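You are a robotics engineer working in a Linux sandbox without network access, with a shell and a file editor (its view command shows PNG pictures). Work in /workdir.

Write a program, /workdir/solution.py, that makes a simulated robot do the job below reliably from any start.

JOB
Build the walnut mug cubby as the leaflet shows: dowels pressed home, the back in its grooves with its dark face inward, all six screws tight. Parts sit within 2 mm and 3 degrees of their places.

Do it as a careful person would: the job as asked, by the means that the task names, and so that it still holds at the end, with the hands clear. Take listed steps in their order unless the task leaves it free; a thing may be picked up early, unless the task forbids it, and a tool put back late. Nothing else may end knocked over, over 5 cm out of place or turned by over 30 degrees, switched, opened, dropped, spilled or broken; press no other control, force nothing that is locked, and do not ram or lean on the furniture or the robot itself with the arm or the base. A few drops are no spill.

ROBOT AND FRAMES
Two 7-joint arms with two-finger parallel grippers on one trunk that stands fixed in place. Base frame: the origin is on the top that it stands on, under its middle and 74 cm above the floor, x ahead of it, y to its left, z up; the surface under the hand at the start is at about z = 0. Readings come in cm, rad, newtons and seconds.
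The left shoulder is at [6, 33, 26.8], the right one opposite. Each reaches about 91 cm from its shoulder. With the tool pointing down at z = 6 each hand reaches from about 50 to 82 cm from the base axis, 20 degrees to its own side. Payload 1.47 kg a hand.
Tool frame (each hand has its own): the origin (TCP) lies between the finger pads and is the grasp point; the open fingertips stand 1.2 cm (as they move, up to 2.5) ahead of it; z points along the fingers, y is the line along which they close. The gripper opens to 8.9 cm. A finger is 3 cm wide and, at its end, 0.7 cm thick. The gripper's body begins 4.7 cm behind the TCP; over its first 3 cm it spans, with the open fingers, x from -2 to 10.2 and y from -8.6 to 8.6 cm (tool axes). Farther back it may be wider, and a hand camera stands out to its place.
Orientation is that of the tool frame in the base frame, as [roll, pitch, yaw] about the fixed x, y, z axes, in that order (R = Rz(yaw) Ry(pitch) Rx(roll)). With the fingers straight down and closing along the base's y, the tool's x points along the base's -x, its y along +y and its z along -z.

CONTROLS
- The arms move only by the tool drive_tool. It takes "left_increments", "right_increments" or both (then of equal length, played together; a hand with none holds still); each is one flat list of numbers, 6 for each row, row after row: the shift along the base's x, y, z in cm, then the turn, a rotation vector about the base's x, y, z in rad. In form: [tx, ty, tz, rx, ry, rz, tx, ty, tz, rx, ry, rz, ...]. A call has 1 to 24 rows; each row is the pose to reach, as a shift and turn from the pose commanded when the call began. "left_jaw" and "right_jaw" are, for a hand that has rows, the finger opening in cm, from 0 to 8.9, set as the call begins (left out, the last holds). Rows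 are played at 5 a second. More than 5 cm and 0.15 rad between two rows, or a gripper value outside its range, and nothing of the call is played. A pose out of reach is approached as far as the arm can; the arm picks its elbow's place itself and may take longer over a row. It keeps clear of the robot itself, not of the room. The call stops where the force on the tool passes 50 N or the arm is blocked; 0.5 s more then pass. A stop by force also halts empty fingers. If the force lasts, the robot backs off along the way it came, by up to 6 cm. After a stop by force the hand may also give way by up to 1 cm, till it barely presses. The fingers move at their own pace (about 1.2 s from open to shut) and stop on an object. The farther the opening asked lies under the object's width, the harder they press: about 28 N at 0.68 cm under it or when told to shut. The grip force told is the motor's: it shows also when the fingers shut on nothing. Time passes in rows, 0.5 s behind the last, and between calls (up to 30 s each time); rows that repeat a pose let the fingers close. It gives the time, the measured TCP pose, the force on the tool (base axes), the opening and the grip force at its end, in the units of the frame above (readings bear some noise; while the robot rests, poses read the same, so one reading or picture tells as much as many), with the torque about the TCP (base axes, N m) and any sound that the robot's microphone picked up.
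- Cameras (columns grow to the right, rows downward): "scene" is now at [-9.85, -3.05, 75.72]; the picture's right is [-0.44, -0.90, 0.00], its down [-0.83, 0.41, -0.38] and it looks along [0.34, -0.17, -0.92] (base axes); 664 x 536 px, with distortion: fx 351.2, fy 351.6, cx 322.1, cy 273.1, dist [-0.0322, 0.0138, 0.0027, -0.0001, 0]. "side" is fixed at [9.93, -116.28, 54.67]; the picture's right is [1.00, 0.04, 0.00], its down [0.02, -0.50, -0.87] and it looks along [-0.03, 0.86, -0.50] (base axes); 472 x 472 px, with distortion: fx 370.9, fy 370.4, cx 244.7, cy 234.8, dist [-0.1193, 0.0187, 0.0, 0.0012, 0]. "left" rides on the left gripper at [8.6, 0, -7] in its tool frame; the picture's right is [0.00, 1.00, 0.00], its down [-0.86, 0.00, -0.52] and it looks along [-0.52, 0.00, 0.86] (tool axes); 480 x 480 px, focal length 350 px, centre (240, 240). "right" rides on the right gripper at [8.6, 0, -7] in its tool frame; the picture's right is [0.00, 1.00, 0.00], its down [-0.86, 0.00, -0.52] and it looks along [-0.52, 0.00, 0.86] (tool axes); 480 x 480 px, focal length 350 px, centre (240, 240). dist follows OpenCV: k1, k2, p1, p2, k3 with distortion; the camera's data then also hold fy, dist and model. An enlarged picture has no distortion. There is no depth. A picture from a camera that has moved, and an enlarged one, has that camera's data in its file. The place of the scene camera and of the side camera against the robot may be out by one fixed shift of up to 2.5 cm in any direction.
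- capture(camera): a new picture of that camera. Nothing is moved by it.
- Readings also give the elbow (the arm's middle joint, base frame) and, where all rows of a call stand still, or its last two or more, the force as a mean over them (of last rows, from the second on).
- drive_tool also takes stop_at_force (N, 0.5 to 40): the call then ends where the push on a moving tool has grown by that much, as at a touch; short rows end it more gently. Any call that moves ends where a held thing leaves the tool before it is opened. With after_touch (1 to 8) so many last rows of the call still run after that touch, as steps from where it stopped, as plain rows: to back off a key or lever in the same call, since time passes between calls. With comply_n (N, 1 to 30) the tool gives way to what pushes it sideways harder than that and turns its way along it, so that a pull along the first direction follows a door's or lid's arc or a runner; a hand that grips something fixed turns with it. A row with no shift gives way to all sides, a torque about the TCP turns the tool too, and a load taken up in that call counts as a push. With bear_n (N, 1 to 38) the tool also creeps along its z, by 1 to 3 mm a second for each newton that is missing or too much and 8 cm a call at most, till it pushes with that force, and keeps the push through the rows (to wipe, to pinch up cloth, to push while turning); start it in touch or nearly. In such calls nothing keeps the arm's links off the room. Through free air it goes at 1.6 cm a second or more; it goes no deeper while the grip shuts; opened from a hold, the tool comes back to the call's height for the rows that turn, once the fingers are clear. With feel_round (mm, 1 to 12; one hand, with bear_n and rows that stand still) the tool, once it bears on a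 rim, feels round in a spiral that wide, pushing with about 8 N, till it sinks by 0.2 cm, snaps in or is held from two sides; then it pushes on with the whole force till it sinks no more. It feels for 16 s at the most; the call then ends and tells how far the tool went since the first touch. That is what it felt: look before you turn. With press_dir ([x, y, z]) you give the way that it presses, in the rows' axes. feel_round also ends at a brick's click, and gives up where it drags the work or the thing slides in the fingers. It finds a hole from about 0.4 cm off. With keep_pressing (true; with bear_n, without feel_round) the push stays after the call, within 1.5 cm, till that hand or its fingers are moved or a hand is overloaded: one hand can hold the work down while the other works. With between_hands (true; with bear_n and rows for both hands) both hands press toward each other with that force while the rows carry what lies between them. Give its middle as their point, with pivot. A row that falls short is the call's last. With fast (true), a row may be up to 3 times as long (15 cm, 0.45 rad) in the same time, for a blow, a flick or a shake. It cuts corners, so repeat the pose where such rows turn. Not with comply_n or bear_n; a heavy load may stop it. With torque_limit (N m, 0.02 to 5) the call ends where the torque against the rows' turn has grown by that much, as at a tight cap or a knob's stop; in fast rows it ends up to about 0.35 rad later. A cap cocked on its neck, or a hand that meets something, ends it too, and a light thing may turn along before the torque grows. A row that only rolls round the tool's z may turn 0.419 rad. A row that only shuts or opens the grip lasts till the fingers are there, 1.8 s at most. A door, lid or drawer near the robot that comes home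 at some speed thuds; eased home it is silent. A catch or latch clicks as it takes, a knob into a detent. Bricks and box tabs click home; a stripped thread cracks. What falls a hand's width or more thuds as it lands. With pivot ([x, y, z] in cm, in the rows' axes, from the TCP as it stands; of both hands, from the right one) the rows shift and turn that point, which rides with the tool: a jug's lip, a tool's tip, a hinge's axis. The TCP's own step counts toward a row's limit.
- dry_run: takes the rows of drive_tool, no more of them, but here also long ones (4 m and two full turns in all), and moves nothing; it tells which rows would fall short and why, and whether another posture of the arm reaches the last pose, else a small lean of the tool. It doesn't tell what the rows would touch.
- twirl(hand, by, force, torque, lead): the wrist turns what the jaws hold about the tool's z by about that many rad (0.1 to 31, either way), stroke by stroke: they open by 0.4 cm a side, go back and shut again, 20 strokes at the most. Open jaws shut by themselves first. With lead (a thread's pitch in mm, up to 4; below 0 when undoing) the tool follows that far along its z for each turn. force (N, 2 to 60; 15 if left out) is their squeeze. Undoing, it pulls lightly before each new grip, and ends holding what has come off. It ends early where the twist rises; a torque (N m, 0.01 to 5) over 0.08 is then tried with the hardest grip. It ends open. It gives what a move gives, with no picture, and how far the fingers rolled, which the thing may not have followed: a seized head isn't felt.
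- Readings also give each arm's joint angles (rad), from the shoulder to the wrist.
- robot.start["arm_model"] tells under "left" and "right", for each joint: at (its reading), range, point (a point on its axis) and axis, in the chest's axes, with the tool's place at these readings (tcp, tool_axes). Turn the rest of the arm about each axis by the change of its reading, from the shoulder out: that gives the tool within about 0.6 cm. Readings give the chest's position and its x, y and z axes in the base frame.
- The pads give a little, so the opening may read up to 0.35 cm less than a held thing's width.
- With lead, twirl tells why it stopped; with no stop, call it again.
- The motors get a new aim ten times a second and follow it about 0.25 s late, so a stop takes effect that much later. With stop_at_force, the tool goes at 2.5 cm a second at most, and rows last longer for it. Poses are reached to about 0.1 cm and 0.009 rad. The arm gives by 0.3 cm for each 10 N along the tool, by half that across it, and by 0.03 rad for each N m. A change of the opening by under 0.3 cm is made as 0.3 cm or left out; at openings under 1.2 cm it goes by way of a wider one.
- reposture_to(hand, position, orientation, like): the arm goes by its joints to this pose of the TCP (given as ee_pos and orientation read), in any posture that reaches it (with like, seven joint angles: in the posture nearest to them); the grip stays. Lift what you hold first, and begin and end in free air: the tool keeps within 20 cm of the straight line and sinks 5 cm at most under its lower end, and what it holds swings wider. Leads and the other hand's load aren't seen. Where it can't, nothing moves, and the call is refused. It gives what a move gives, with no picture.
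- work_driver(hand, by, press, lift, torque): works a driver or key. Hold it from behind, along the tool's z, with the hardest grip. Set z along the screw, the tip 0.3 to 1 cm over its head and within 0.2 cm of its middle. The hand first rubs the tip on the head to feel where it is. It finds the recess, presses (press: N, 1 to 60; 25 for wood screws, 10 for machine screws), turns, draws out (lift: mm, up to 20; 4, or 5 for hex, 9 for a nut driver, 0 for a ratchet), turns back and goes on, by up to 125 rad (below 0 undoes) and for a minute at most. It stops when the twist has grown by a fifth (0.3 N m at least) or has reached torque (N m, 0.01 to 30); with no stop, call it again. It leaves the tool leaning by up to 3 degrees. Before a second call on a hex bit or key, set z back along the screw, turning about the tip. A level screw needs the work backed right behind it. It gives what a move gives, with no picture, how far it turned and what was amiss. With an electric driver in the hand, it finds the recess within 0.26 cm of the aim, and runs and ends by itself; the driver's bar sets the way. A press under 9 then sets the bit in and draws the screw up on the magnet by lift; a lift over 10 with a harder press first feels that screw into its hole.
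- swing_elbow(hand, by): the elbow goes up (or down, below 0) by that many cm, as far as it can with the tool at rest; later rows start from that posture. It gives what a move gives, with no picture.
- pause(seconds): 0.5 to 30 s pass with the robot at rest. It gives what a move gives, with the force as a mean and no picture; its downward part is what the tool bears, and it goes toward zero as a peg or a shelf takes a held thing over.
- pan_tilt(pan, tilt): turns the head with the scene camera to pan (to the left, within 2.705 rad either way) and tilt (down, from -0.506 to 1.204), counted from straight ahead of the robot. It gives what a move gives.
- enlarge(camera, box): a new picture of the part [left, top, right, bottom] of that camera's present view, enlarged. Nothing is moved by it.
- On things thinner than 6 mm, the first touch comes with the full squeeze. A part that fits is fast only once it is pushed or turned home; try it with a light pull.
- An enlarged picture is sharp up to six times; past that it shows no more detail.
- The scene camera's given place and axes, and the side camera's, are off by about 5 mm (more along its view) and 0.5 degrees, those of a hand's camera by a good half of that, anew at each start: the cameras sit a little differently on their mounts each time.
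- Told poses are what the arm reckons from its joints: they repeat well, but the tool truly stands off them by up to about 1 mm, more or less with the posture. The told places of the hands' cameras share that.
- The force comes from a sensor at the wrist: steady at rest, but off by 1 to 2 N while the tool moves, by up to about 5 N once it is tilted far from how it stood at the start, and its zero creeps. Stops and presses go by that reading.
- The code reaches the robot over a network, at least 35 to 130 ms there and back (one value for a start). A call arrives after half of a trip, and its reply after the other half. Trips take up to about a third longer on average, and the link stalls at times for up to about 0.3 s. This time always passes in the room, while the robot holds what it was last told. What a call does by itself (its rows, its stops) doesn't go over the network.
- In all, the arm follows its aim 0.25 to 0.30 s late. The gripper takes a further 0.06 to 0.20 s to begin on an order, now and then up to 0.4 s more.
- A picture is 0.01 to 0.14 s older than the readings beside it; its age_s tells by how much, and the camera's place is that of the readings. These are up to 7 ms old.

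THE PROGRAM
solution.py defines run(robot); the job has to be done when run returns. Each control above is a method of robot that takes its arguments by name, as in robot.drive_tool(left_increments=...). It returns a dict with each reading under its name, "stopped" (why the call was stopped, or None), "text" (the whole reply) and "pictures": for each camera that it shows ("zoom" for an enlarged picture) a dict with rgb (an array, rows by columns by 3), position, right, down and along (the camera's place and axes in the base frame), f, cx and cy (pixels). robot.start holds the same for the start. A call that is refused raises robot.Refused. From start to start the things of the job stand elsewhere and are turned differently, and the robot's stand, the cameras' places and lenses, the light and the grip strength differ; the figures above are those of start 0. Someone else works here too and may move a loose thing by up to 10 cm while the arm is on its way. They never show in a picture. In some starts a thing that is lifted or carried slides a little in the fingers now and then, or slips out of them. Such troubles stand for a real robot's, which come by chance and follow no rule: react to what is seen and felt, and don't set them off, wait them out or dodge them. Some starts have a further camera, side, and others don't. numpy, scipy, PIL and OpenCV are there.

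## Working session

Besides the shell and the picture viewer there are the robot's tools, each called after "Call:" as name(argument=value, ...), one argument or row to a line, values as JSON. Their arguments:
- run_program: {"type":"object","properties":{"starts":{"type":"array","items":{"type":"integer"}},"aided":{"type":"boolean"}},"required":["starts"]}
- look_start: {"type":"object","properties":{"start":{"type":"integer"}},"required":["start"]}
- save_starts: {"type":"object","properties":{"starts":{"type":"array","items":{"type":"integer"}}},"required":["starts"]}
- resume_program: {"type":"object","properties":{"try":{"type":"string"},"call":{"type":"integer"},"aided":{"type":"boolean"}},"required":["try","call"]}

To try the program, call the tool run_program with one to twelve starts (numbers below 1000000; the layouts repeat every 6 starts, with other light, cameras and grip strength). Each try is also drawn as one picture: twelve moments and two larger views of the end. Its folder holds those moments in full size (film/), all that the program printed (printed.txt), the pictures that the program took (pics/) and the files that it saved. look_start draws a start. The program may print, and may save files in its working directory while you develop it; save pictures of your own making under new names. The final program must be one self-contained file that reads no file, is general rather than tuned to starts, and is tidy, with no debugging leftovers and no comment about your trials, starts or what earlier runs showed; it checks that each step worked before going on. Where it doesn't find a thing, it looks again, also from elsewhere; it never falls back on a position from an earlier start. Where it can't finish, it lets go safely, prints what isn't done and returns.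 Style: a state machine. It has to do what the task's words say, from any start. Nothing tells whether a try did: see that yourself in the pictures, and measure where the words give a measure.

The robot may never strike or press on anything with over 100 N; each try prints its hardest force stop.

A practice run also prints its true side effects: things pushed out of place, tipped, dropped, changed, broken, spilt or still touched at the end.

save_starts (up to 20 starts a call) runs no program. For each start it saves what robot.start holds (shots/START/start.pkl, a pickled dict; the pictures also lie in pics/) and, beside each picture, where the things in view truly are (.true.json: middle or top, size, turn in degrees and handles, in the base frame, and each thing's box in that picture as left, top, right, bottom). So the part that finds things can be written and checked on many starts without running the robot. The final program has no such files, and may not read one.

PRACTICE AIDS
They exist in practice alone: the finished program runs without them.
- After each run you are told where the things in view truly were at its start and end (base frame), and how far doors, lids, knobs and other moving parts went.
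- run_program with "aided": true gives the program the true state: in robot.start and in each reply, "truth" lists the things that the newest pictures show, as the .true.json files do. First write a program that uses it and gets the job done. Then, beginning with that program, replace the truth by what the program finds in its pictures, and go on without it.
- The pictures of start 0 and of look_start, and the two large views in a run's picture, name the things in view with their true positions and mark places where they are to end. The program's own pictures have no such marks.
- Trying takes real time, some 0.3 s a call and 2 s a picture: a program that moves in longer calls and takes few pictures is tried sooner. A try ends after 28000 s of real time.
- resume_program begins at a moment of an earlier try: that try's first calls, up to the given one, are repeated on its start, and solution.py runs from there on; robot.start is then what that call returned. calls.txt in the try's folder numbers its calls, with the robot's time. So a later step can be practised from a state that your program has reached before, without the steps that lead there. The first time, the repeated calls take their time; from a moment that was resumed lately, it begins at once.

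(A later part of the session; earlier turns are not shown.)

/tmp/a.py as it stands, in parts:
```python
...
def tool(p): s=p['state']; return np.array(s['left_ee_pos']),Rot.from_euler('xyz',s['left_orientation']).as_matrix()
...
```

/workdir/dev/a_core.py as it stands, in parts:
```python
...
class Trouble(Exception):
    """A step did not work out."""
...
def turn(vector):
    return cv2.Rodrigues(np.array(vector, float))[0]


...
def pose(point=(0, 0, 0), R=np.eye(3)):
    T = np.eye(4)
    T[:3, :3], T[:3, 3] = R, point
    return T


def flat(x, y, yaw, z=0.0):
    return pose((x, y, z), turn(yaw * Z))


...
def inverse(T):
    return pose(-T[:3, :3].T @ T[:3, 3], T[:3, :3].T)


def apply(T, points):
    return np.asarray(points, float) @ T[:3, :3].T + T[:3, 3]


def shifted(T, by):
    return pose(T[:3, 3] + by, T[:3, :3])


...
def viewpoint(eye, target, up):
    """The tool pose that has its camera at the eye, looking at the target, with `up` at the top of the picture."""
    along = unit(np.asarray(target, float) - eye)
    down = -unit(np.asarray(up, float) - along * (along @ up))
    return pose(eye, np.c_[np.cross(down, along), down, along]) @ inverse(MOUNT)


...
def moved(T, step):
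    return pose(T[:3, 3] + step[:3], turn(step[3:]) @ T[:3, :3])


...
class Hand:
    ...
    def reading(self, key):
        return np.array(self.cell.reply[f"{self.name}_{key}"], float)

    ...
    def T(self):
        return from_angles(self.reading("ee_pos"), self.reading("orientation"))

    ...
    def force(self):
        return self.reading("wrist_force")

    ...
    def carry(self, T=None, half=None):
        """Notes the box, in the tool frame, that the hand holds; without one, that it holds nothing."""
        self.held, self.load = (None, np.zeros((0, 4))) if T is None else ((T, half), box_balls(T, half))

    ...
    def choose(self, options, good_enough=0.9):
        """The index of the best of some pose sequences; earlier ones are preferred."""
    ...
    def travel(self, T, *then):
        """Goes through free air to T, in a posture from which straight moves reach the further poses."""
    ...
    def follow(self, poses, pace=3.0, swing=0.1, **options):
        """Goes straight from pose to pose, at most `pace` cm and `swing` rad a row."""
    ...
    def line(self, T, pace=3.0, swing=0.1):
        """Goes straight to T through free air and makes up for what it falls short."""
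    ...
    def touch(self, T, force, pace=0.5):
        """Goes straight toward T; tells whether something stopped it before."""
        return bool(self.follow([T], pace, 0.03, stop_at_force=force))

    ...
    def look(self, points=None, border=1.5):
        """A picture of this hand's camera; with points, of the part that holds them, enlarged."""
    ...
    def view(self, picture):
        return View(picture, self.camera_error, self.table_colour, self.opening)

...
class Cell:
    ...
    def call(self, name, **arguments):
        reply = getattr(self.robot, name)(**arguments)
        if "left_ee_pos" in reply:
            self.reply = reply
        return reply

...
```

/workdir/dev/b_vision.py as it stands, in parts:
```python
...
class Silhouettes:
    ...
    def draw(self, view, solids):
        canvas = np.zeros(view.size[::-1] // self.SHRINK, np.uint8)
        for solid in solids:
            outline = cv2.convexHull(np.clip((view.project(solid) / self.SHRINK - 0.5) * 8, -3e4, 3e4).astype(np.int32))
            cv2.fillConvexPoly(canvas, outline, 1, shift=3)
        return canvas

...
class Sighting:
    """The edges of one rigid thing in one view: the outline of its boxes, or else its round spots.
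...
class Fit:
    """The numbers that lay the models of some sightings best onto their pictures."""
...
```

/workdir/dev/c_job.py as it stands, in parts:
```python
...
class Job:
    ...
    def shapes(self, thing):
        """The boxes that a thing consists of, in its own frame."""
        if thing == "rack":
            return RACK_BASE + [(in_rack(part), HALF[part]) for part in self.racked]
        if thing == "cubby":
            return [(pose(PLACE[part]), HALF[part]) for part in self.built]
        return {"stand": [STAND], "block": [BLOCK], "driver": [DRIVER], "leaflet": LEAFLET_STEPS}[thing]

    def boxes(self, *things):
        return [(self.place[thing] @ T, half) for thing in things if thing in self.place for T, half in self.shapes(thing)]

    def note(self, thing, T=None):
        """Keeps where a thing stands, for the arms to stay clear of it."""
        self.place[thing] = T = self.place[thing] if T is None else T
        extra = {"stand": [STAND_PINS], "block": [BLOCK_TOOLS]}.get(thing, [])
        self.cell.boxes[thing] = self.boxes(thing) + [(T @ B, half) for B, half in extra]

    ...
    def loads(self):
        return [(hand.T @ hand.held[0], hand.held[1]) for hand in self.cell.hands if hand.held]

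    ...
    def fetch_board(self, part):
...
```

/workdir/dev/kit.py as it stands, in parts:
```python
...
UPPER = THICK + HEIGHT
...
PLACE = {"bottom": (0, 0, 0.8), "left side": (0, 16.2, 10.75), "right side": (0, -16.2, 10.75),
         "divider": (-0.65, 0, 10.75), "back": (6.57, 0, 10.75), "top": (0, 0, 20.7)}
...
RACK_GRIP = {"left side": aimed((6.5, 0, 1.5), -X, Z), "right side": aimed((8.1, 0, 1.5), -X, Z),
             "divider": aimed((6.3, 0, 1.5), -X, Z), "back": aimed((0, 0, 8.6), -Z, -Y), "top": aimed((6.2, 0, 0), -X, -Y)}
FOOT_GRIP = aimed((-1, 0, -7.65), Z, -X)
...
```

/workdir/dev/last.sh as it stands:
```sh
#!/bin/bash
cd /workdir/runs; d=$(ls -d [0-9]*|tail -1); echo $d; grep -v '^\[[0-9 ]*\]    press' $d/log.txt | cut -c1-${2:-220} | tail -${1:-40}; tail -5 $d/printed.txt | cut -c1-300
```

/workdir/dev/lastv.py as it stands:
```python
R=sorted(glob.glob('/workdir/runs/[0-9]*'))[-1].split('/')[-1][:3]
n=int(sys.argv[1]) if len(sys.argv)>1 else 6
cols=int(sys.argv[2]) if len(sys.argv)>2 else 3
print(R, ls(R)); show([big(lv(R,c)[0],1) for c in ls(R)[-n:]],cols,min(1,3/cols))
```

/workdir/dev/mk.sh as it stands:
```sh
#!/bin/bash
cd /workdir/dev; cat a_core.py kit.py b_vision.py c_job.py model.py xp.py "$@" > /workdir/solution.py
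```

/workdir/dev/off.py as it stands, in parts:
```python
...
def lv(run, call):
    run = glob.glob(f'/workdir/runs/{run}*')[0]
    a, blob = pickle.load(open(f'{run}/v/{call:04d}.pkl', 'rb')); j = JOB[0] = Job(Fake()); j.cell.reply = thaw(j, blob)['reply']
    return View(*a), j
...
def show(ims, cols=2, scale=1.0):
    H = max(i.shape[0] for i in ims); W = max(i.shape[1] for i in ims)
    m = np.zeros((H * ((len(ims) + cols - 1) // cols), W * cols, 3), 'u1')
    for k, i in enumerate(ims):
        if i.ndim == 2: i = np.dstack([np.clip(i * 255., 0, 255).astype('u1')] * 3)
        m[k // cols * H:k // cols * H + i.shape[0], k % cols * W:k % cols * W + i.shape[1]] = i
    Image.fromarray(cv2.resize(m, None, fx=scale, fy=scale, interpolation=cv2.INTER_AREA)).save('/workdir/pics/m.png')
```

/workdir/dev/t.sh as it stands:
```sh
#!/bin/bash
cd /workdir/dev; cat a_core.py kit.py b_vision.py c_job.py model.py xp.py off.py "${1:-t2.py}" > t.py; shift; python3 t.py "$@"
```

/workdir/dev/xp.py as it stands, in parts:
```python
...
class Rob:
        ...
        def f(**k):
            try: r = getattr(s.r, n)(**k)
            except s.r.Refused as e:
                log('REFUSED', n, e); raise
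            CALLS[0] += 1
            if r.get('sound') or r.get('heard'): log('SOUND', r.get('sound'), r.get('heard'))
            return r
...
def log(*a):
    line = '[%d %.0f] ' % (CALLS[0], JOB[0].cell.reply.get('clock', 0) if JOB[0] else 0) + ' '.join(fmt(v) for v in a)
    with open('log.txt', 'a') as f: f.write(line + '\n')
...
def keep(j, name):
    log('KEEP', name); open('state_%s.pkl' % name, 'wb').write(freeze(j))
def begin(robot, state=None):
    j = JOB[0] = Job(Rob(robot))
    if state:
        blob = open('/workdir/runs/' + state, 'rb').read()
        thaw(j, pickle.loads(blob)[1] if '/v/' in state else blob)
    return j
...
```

View /workdir/pics/m.png

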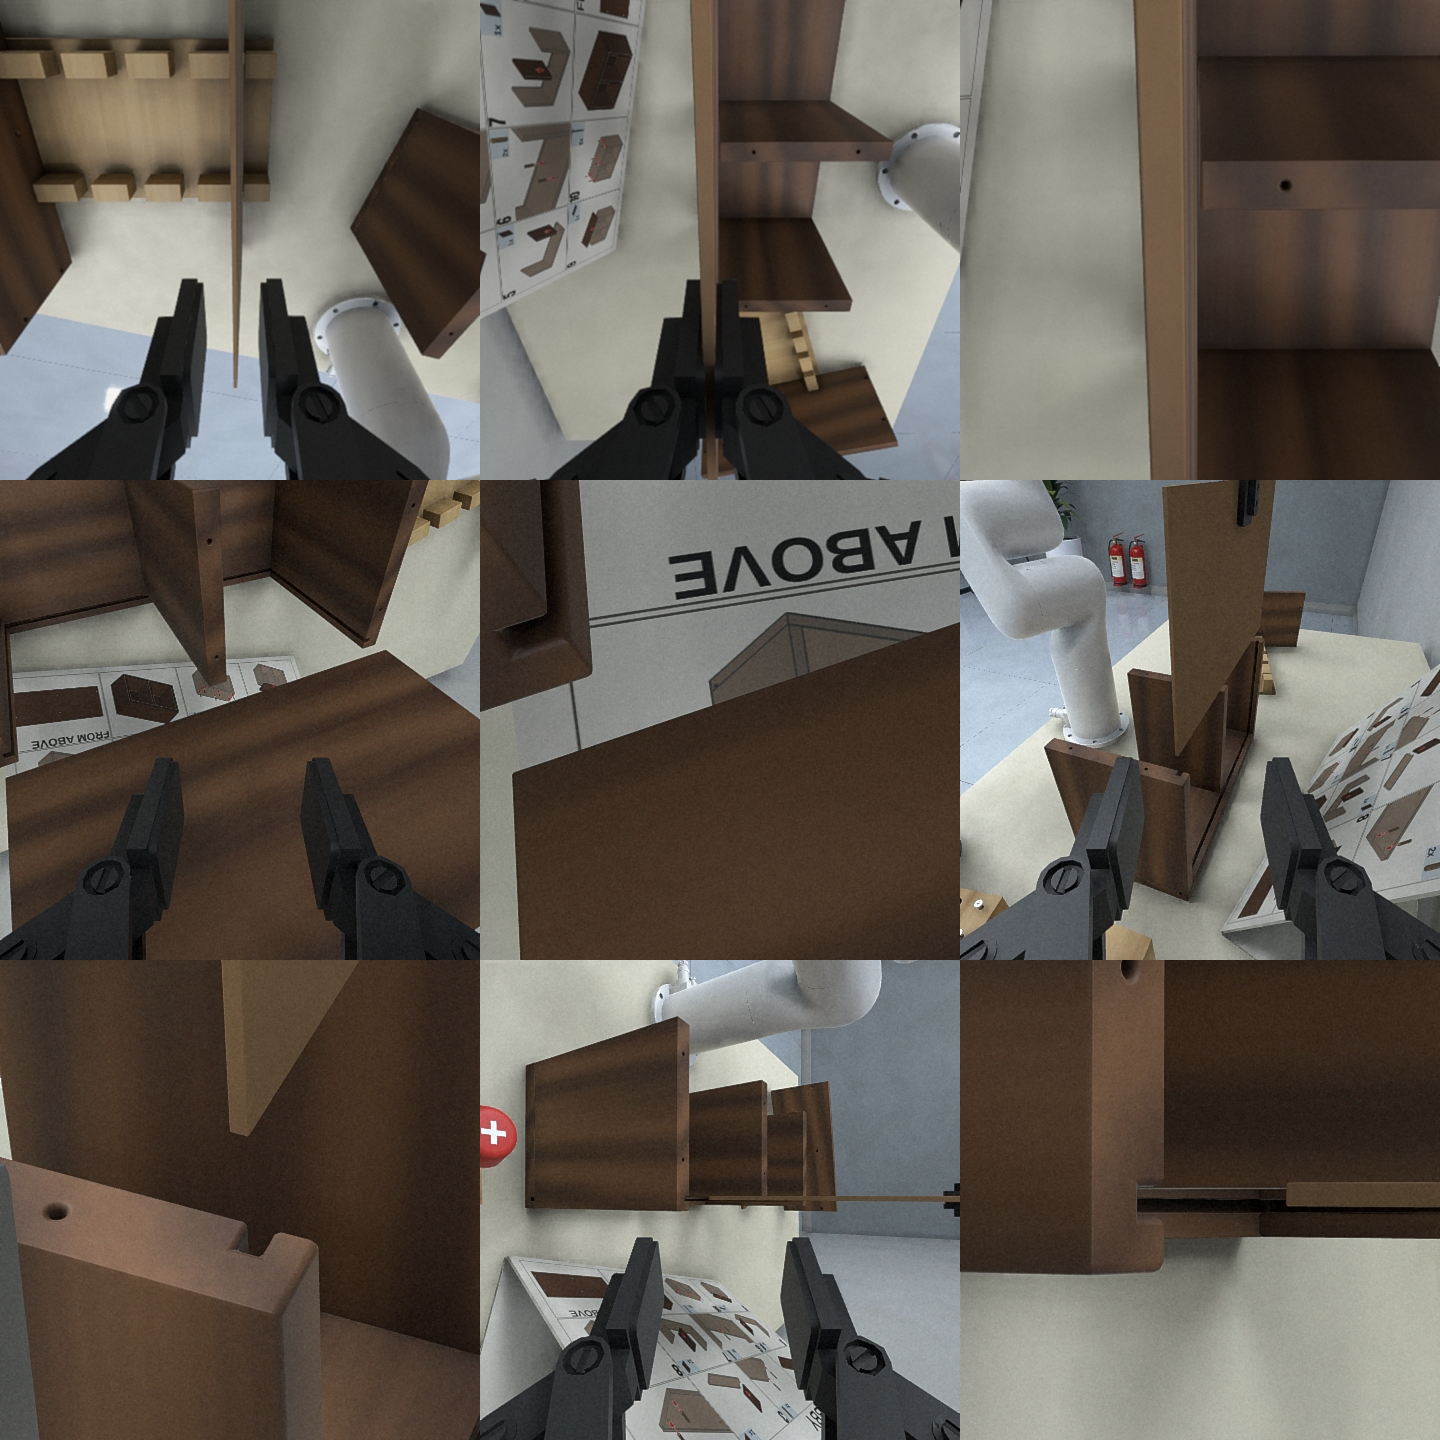

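```bash
cd /workdir/dev; cat > e21.py <<'EOF'
def run(robot):
    j = begin(robot, '035_start5/state_a.pkl'); c = j.cell; h = j.main; f = j.far; T = j.place['cubby']
    home = T @ pose(PLACE['back']) @ inverse(h.held[0]); ax, ay = T[:3, 0], T[:3, 1]
    rim = shifted(home, 18.8 * Z)
    def st(tag):
        c.call('pause', seconds=0.5); log(tag, 'p', (h.T[:3, 3] - rim[:3, 3]) @ T[:3, :3], 'F', (h.force - F0) @ T[:3, :3], 'M', (h.reading('ft_torque') - M0) @ T[:3, :3])
    h.line(shifted(rim, 0.6 * Z)); c.call('pause', seconds=0.5); F0, M0 = h.force, h.reading('ft_torque'); st('above')
    f.look(apply(T, (6.5, -16, 20)), 1.5)
    for z in (0.2, 0, -0.15, -0.3, -0.5, -0.8):
        h.follow([shifted(rim, z * Z)], 0.15); st(z)
        if abs(h.force[2] - F0[2]) > 4: break
    f.look(apply(T, (6.5, -16, 20)), 1.5); f.look(apply(T, (6.5, 16, 20)), 2.5); f.look()
    keep(j, 'a')
EOF
./mk.sh e21.py
```

```text
(no output)
```

Call:
resume_program(
  try="035_start5",
  call=682,
)

```text
start 5: the program ran to its end; ended at 1106 s after 24 calls; force stops 0; side effects: mug cubby back is still touched; picture: runs/036_start5/film.png
truly, at the start (base frame, cm): cubby bottom middle [21.4, 25.7, 0.8], turned -96.0 degrees; cubby side middle [24.2, 73.5, 8.3], turned 17.0 degrees; cubby side middle [27.4, 63.0, 8.3], turned 17.0 degrees; cubby divider middle [25.8, 68.2, 7.7], turned 17.0 degrees; cubby back middle [28.9, 57.9, 10.5], turned 17.0 degrees; cubby top middle [22.5, 79.3, 8.3], turned 17.0 degrees; wooden dowel middle [11.6, -2.9, 3.0], turned -82.0 degrees; wooden dowel middle [12.0, -5.9, 3.0], turned -82.0 degrees; wooden dowel middle [13.3, -14.8, 3.0], turned -82.0 degrees; wooden dowel middle [13.8, -17.8, 3.0], turned -82.0 degrees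; wooden dowel middle [15.4, -8.4, 3.0], turned -82.0 degrees; wooden dowel middle [15.9, -11.4, 3.0], turned -82.0 degrees; cross screwdriver middle [31.0, -5.9, 10.1], turned -90.0 degrees; electric cross screwdriver middle [30.9, -14.3, 15.9], turned -90.0 degrees; way bar (green end pushed in: it drives in; red: o middle [30.4, -14.3, 10.8], slid to 0.5 (shut -0.5, open 0.5); board holder middle [25.6, 68.7, 2.0], turned -73.0 degrees
truly, at the end (base frame, cm): cubby bottom middle [28.0, 24.1, 0.8], turned -91.0 degrees; cubby side middle [28.4, 40.3, 10.8], turned 161.0 degrees; cubby side middle [27.7, 7.9, 10.8], turned -91.0 degrees; cubby divider middle [27.4, 24.1, 10.8], turned -163.0 degrees; cubby back middle [34.5, 22.5, 27.0], turned -91.0 degrees; cubby top middle [22.5, 79.3, 8.3], turned 17.0 degrees; wood screw middle [12.4, -8.9, 2.3], turned -82.0 degrees; wood screw middle [12.9, -11.8, 2.3], turned -82.0 degrees; wood screw middle [14.5, -2.5, 2.3], turned -82.0 degrees; wood screw middle [15.0, -5.5, 2.3], turned -82.0 degrees; wood screw middle [16.3, -14.3, 2.3], turned -82.0 degrees; wood screw middle [16.8, -17.3, 2.3], turned -82.0 degrees; electric cross screwdriver middle [30.9, -14.3, 15.9], turned -90.0 degrees; cross screwdriver middle [31.0, -5.9, 10.1], turned -90.0 degrees; way bar (green end pushed in: it drives in; red: o middle [30.4, -14.3, 10.8], slid to 0.5 (shut -0.5, open 0.5); electric cross screwdriver shaft middle [31.0, -14.3, 5.5], turned to -0.0 degrees (shut 0.0, open 360.0)
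truly, parts that move: way bar (green end pushed in: it drives in; red: o slides from -5 (shut) to 5 (open) mm: 5 at the start, 5 to 5 on the way, 5 at the end; electric cross screwdriver shaft turns from 0 (shut) to 360 (open) degrees: -0 at the start, -0 to -0 on the way, -0 at the end
```

```bash
cd /workdir/dev; ./last.sh; ./t.sh lastv.py 4 4
```

```text
036_start5
[686 1089] above p [0.009 0.009 0.582] F [-0.092 -0.402 -0.2  ] M [ 0.05  -0.009  0.   ]
[690 1093] 0.2 p [-0.031  0.049  0.222] F [0.076 1.202 1.4  ] M [0.01 0.02 0.01]
[692 1095] 0 p [-0.001  0.029 -0.068] F [0.088 0.602 0.6  ] M [-0.011  0.03   0.   ]
[694 1096] -0.15 p [-0.051  0.038 -0.098] F [0.274 1.306 1.4  ] M [0.019 0.05  0.01 ]
[696 1098] -0.3 p [-0.021  0.029 -0.468] F [-0.088 -0.602 -1.4  ] M [-0.001  0.06  -0.03 ]
[698 1100] -0.5 p [-0.002  0.079 -0.538] F [ 0.004 -0.2    0.4  ] M [ 0.058  0.101 -0.05 ]
[700 1102] -0.8 p [-0.042  0.058 -0.808] F [-0.014  0.7    0.6  ] M [ 0.039  0.061 -0.01 ]
[706 1106] KEEP a
036 [688, 702, 704, 706]
```

View /workdir/pics/m.png

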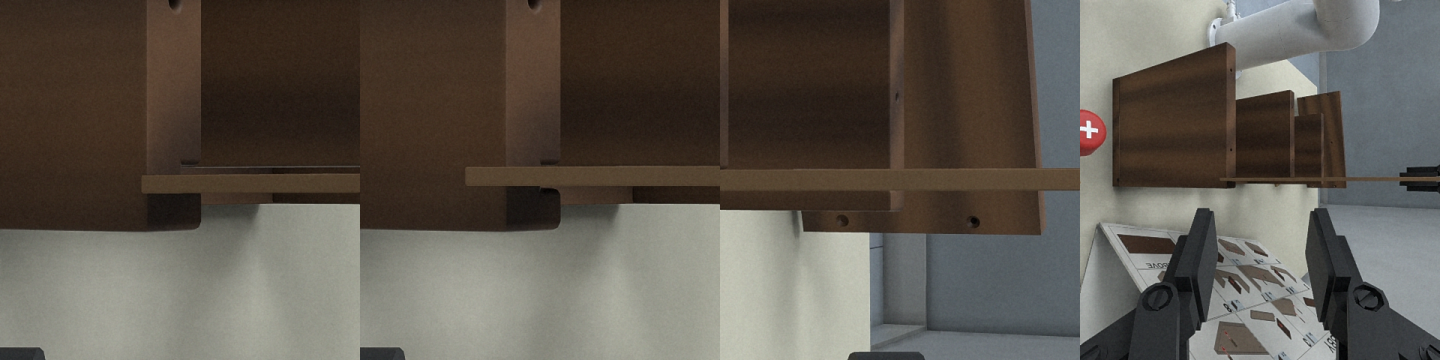

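```bash
cd /workdir/runs/036_start5; ls film pics; sed -n '640,690p' calls.txt | awk '{printf "%s %s %s | ", $1,$2,$4}'; echo;  sed -n '640,682p' ../035_start5/calls.txt | awk '{printf "%s %s %s | ", $1,$2,$4}'
```

```text
film:
00_1010s.png
01_1010s.png
02_1010s.png
03_1065s.png
04_1065s.png
05_1065s.png
06_1065s.png
07_1065s.png
08_1065s.png
09_1106s.png
10_1106s.png
11_1106s.png

pics:
755_zoom.json
755_zoom.png
761_zoom.json
761_zoom.png
775_zoom.json
775_zoom.png
777_zoom.json
777_zoom.png
779_right.json
779_right.png
640 1025.6 pause | 641 1025.7 capture | 642 1027.0 pause | 643 1027.0 capture | 644 1028.4 drive_tool | 645 1030.9 drive_tool | 646 1032.3 drive_tool | 647 1033.9 drive_tool | 648 1036.3 drive_tool | 649 1037.8 drive_tool | 650 1042.0 drive_tool | 651 1043.4 reposture_to | 652 1044.8 drive_tool | 653 1045.6 reposture_to | 654 1046.7 pause | 655 1046.7 capture | 656 1047.8 pause | 657 1047.9 enlarge | 658 1054.5 drive_tool | 659 1055.9 reposture_to | 660 1057.6 drive_tool | 661 1059.0 drive_tool | 662 1059.8 reposture_to | 663 1060.9 pause | 664 1060.9 capture | 665 1062.0 pause | 666 1062.0 enlarge | 667 1065.5 drive_tool | 668 1067.1 drive_tool | 669 1068.5 reposture_to | 670 1070.5 drive_tool | 671 1071.3 reposture_to | 672 1072.4 pause | 673 1072.4 capture | 674 1073.5 pause | 675 1073.6 enlarge | 676 1078.2 drive_tool | 677 1082.6 drive_tool | 678 1083.4 reposture_to | 679 1084.5 pause | 680 1084.5 capture | 681 1085.6 pause | 682 1085.7 enlarge | 683 1086.5 drive_tool | 684 1087.3 drive_tool | 685 1088.3 pause | 686 1089.3 pause | 687 1090.4 pause | 688 1090.4 enlarge | 689 1091.7 drive_tool | 690 1092.7 pause | 
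640 1025.6 pause | 641 1025.7 capture | 642 1027.0 pause | 643 1027.0 capture | 644 1028.4 drive_tool | 645 1030.9 drive_tool | 646 1032.3 drive_tool | 647 1033.9 drive_tool | 648 1036.3 drive_tool | 649 1037.8 drive_tool | 650 1042.0 drive_tool | 651 1043.4 reposture_to | 652 1044.8 drive_tool | 653 1045.6 reposture_to | 654 1046.7 pause | 655 1046.7 capture | 656 1047.8 pause | 657 1047.9 enlarge | 658 1054.5 drive_tool | 659 1055.9 reposture_to | 660 1057.5 drive_tool | 661 1058.9 drive_tool | 662 1059.7 reposture_to | 663 1060.8 pause | 664 1060.8 capture | 665 1061.9 pause | 666 1062.0 enlarge | 667 1065.4 drive_tool | 668 1067.0 drive_tool | 669 1068.3 reposture_to | 670 1070.6 drive_tool | 671 1071.4 reposture_to | 672 1072.5 pause | 673 1072.5 capture | 674 1073.6 pause | 675 1073.6 enlarge | 676 1078.3 drive_tool | 677 1082.7 drive_tool | 678 1083.5 reposture_to | 679 1084.5 pause | 680 1084.6 capture | 681 1085.7 pause | 682 1085.7 enlarge | 
```

View /workdir/runs/036_start5/film.png

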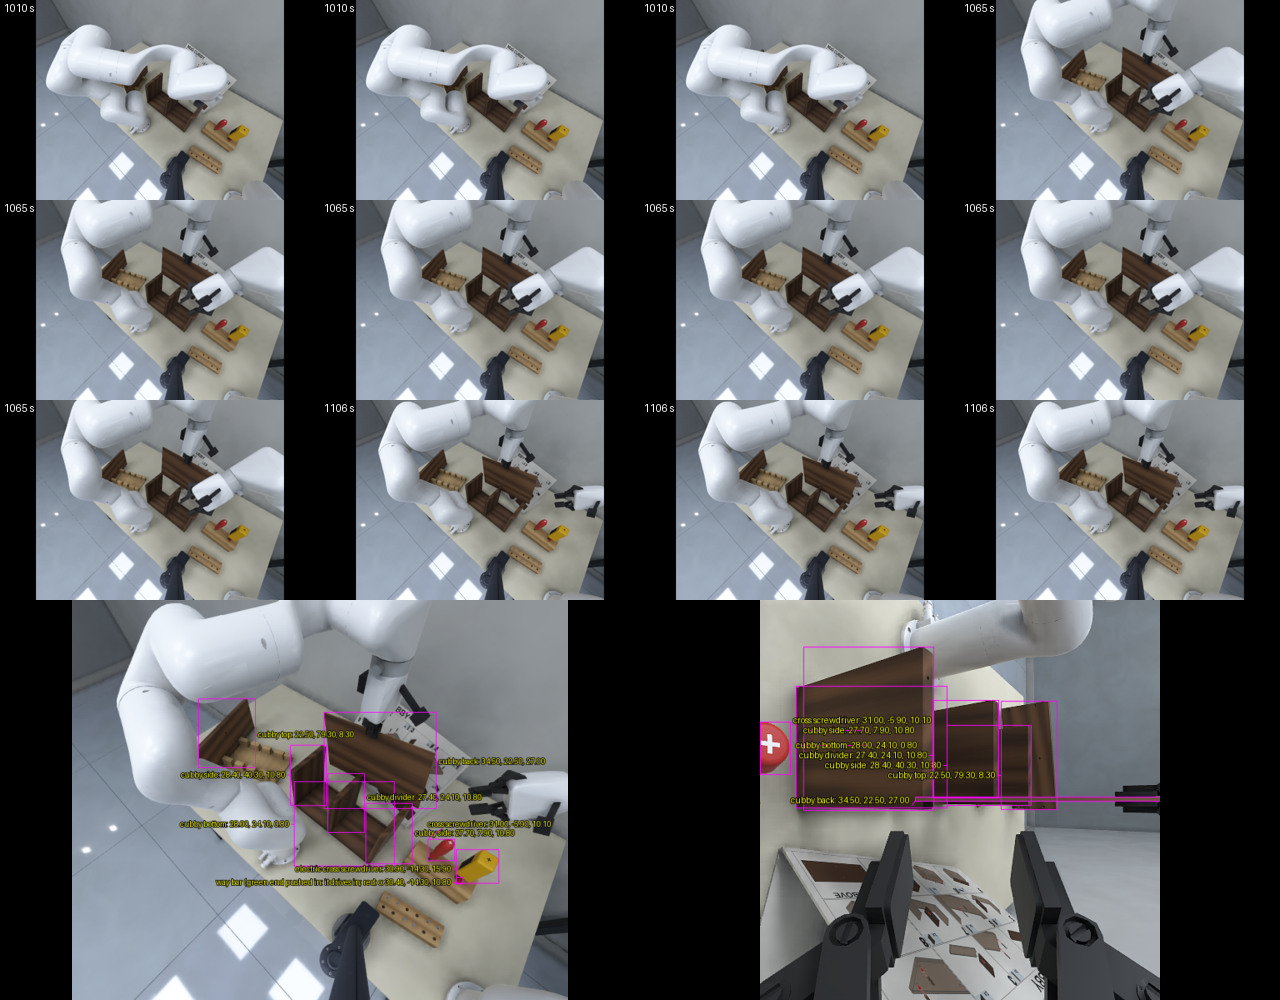

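```bash
cd /workdir/runs; ls 035_start5/film; python3 - <<'EOF'
from PIL import Image
import glob
a=[sorted(glob.glob('035_start5/film/*'))[k] for k in (7,11)]; b=[sorted(glob.glob('036_start5/film/*'))[k] for k in (5,11)]
print(a,b)
m=Image.new('RGB',(1400,1100))
for k,f in enumerate(a+b):
    im=Image.open(f); s=im.size[0]/664
    m.paste(im.crop([int(v*s) for v in (280,100,560,320)]).resize((700,550),Image.BICUBIC),(k%2*700,k//2*550))
m.save('/workdir/pics/m.png')
EOF
```

```text
00_924s.png
01_924s.png
02_976s.png
03_976s.png
04_976s.png
05_1028s.png
06_1028s.png
07_1083s.png
08_1083s.png
09_1083s.png
10_1086s.png
11_1086s.png
['035_start5/film/07_1083s.png', '035_start5/film/11_1086s.png'] ['036_start5/film/05_1065s.png', '036_start5/film/11_1106s.png']
```

View /workdir/pics/m.png

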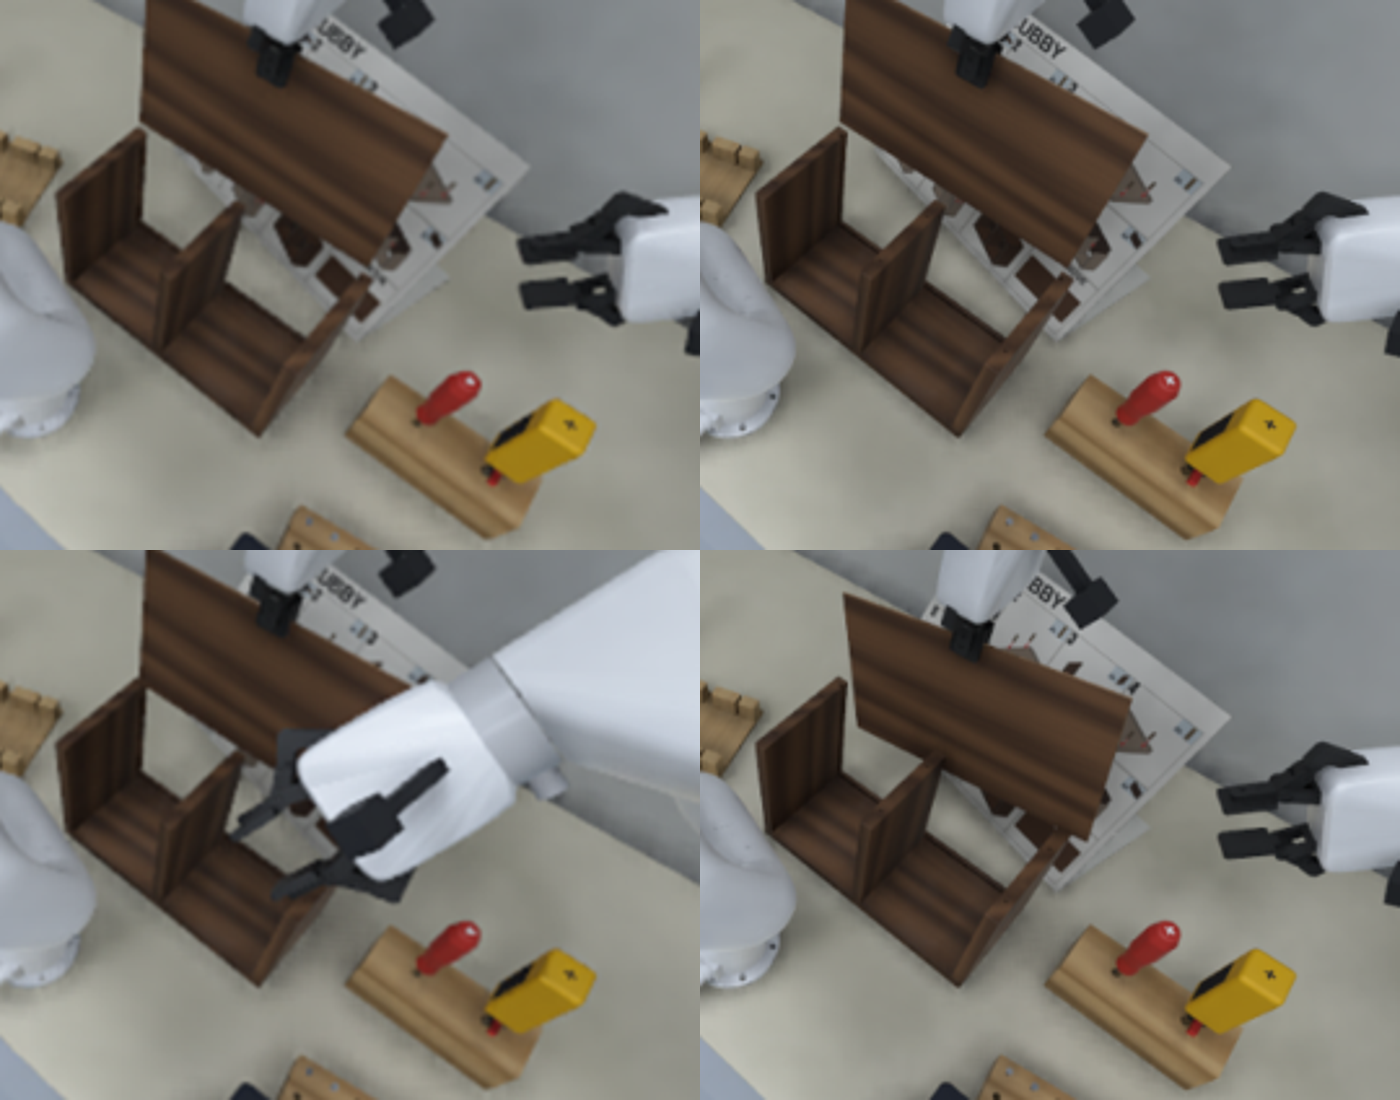

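```bash
cd /workdir/dev
cat > t2.py <<'EOF'
ims=[]
for cs in ((664,),(664,666),(680,),(673,)):
    vs=[lv('035',c)[0] for c in cs]; j=lv('035',cs[0])[1]; h=j.main; T=j.place['cubby']; B,half=h.held; tool=h.T
    S=[]
    for v in vs:
        cam=lambda n,v=v: v.T@moved(np.eye(4),n[6:12])
        hand=[(tool@pose((0,0,-3)),(1.7,1.7,5.7)),(tool@pose((0,0,-12)),(6,6,8))]
        S+=[Sighting(v,lambda n: tool@moved(np.eye(4),n[:6])@B,[(np.eye(4),half)],j.boxes('cubby','rack')+hand,camera=cam),
            Sighting(v,lambda n: T,j.shapes('cubby'),j.boxes('rack')+[(tool@B,half)],camera=cam)]
    t=time.time(); f=Fit(S,(.5,.1,1,.006,.08,.005,.3,.3,.3,.006,.006,.006),1.5)
    print(cs,f.numbers,f.supports,'\n   ',f.doubt,time.time()-t)
    P=inverse(T)@S[0].place(f.numbers); print(apply(P,[(0,15.9,-9.65),(0,-15.9,-9.65)]))
    ims+=draw(S,f.solution)[-1:]
show(ims,2,.7)
EOF
./t.sh
```

```text
(664,) [-0.061  0.02   0.07  -0.001  0.005 -0.001 -0.013  0.12  -0.348  0.     0.     0.001] [np.float64(0.9016393442622951), np.float64(0.9016393442622951)] 
    [0.09  0.067 0.057 0.004 0.004 0.004 0.048 0.06  0.034 0.002 0.001 0.001] 0.37049007415771484
[[  6.562  15.96   21.957]
 [  6.46  -15.84   22.028]]
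(664, 666) [-0.067  0.028  0.05  -0.002  0.006 -0.001 -0.02   0.135 -0.362  0.001  0.     0.   ] [np.float64(0.9), np.float64(0.9016393442622951), np.float64(0.9411764705882353), np.float64(0.9285714285714286)] 
    [0.077 0.064 0.048 0.004 0.003 0.003 0.046 0.052 0.028 0.001 0.001 0.001] 1.0001909732818604
[[  6.548  15.956  21.968]
 [  6.428 -15.844  22.057]]
(680,) [-0.005 -0.01   0.001 -0.001  0.002 -0.    -0.107  0.203 -0.438  0.001  0.003 -0.   ] [np.float64(1.0), np.float64(0.8981818181818182)] 
    [0.499 0.069 1.    0.005 0.079 0.004 0.07  0.042 0.07  0.001 0.002 0.001] 0.5547342300415039
[[  6.616  15.966  22.08 ]
 [  6.484 -15.834  22.043]]
(673,) [ 0.203  0.027  0.021  0.    -0.004 -0.    -0.106 -0.069 -0.617 -0.001  0.004 -0.005] [np.float64(0.9672131147540983), np.float64(0.9030837004405287)] 
    [0.274 0.084 0.258 0.005 0.015 0.003 0.106 0.113 0.093 0.002 0.002 0.002] 0.24259710311889648
[[  6.591  15.857  22.146]
 [  6.453 -15.942  21.936]]
```

View /workdir/pics/m.png

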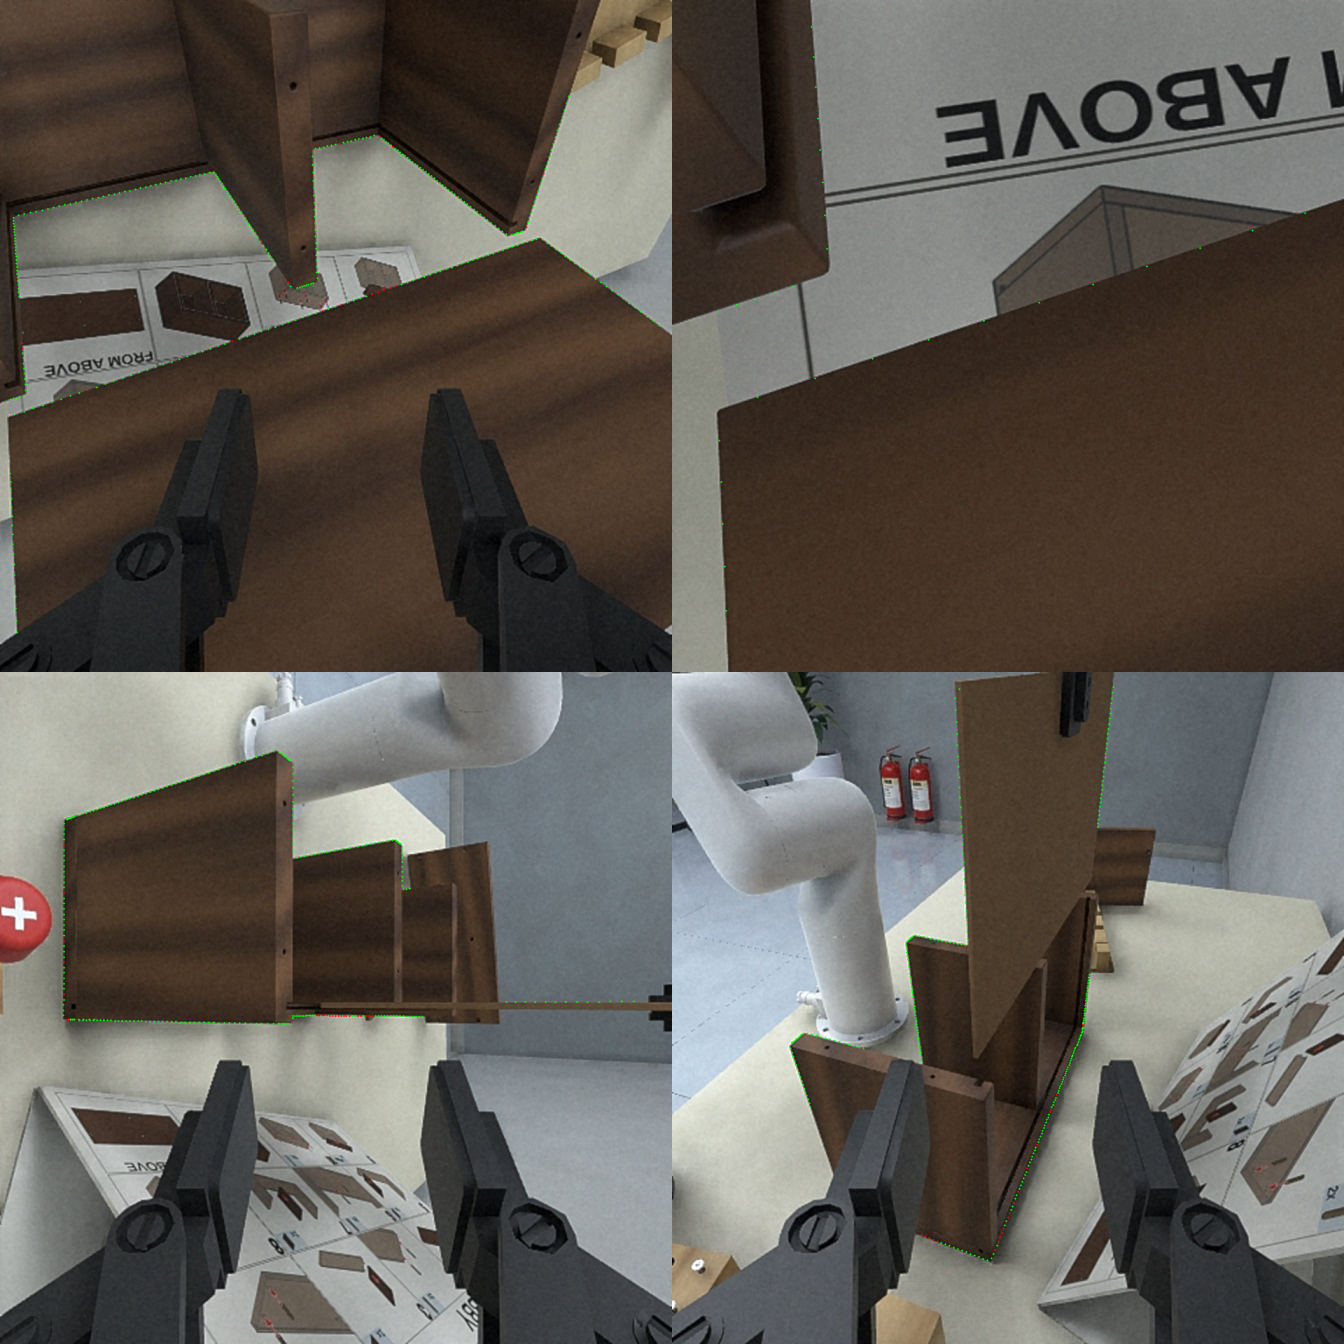

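```bash
cd /workdir/dev; sed -i 's/"back": aimed((0, 0, 8.6), -Z, -Y)/"back": aimed((0, 0, 8.3), -Z, -Y)/' kit.py
cat >> c_job.py <<'EOF'

    # the back

    def watch(self, hand, target, eyes):
        """Takes a hand's camera to one of some eyes, with their upward sides; y counts toward the main arm's side."""
        T = self.place["cubby"] @ np.diag((1, self.main.side, 1, 1))
        options = [viewpoint(apply(T, eye), apply(T, target), T[:3, :3] @ up) for eye, up in eyes]
        hand.travel(options[hand.choose([[option] for option in options])])

    def measure_back(self, reach=0.8):
        """The far camera sees how the back lies in the main hand; gives its lower corners in the cubby's frame."""
        hand, T = self.main, self.place["cubby"]
        tool, (B, half), view = hand.T, hand.held, self.far.look()
        gripper = [(tool @ pose((0, 0, -3)), (1.7, 1.7, 5.7)), (tool @ pose((0, 0, -12)), (6, 6, 8))]

        def camera(n):
            return view.T @ moved(np.eye(4), n[9:15])

        board = Sighting(view, lambda n: tool @ moved(np.eye(4), n[:6]) @ B, [(np.eye(4), half)],
                         self.boxes("cubby", "rack") + gripper, camera=camera)
        cubby = Sighting(view, lambda n: T @ flat(*n[6:9]), self.shapes("cubby"), self.boxes("rack") + self.loads(), camera=camera)
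        fit = Fit([board, cubby], (0.5, 0.03, 1, 0.003, 0.08, 0.003, 0.2, 0.2, 0.006, *[0.3] * 3, *[0.006] * 3), reach)
        ends = apply(inverse(cubby.place(fit.numbers)) @ board.place(fit.numbers), [(0, s * half[1], -half[2]) for s in (1, -1)])
        log("back", fit.numbers[:9], fit.supports, "ends", (ends - [(6.565, 15.9, UPPER), (6.565, -15.9, UPPER)]).ravel())
        if min(fit.supports) < 0.5:
            raise Trouble("the back isn't seen over the cubby")
        hand.carry(moved(np.eye(4), fit.numbers[:6]) @ B, half)
        self.note("cubby", cubby.place(fit.numbers))
        return ends
EOF
cat > e21.py <<'EOF'
def run(robot):
    j = begin(robot, '034_start5/state_a.pkl'); c = j.cell; h = j.main; f = j.far
    j.fetch_board('back'); T = j.place['cubby']
    at = lambda x, y, z, tilt=0: j.place['cubby'] @ pose((6.565 + x, y, UPPER + z), turn(tilt * X)) @ pose((0, 0, 9.65)) @ inverse(h.held[0])
    h.travel(at(0, 0, 3), at(0, 0, -15))
    j.watch(f, (6.5, 0, 22), [((-14, -8, 44), -X), ((-12, -8, 40), -X)])
    j.measure_back(3); keep(j, 'hover')
    for x, y in ((0, 0), (.12, 0), (-.12, 0), (0, .12), (0, -.12), (.22, 0), (0, .22), (-.22, 0)):
        log('--- offset', x, y)
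        h.line(at(x, y, 1.0)); j.measure_back()
        h.line(at(x, y, 0.5)); j.measure_back(); M0 = h.reading('ft_torque')
        s = h.touch(at(x, y, -0.8), 5, .15); j.measure_back(1.5); log('   stop', s, 'M', (h.reading('ft_torque') - M0) @ T[:3, :3], h.force)
        h.line(shifted(h.aim, 2.5 * Z), .5)
    keep(j, 'a')
EOF
./mk.sh e21.py
```

```text
(no output)
```

Call:
resume_program(
  try="034_start5",
  call=630,
)

```text
start 5: the program ran to its end; ended at 1139 s after 113 calls; force stops 0; side effects: mug cubby back is still touched; picture: runs/037_start5/film.png
truly, at the start (base frame, cm): cubby bottom middle [21.4, 25.7, 0.8], turned -96.0 degrees; cubby side middle [24.2, 73.5, 8.3], turned 17.0 degrees; cubby side middle [27.4, 63.0, 8.3], turned 17.0 degrees; cubby divider middle [25.8, 68.2, 7.7], turned 17.0 degrees; cubby back middle [28.9, 57.9, 10.5], turned 17.0 degrees; cubby top middle [22.5, 79.3, 8.3], turned 17.0 degrees; wooden dowel middle [11.6, -2.9, 3.0], turned -82.0 degrees; wooden dowel middle [12.0, -5.9, 3.0], turned -82.0 degrees; wooden dowel middle [13.3, -14.8, 3.0], turned -82.0 degrees; wooden dowel middle [13.8, -17.8, 3.0], turned -82.0 degrees; wooden dowel middle [15.4, -8.4, 3.0], turned -82.0 degrees; wooden dowel middle [15.9, -11.4, 3.0], turned -82.0 degrees; cross screwdriver middle [31.0, -5.9, 10.1], turned -90.0 degrees; electric cross screwdriver middle [30.9, -14.3, 15.9], turned -90.0 degrees; way bar (green end pushed in: it drives in; red: o middle [30.4, -14.3, 10.8], slid to 0.5 (shut -0.5, open 0.5); board holder middle [25.6, 68.7, 2.0], turned -73.0 degrees
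truly, at the end (base frame, cm): cubby bottom middle [28.0, 24.1, 0.8], turned -91.0 degrees; cubby side middle [28.4, 40.3, 10.8], turned 176.0 degrees; cubby side middle [27.7, 7.9, 10.8], turned -120.0 degrees; cubby divider middle [27.4, 24.1, 10.8], turned -171.0 degrees; cubby back middle [34.3, 24.0, 32.0], turned -92.0 degrees; cubby top middle [22.5, 79.3, 8.3], turned 17.0 degrees; cross screwdriver middle [31.0, -5.9, 10.1], turned -90.0 degrees; leaflet middle [54.7, 22.4, 13.3], turned -106.0 degrees; electric cross screwdriver middle [30.9, -14.3, 15.9], turned -90.0 degrees; way bar (green end pushed in: it drives in; red: o middle [30.4, -14.3, 10.8], slid to 0.5 (shut -0.5, open 0.5)
truly, parts that move: way bar (green end pushed in: it drives in; red: o slides from -5 (shut) to 5 (open) mm: 5 at the start, 5 to 5 on the way, 5 at the end; electric cross screwdriver shaft turns from 0 (shut) to 360 (open) degrees: -0 at the start, -0 to -0 on the way, -0 at the end
```

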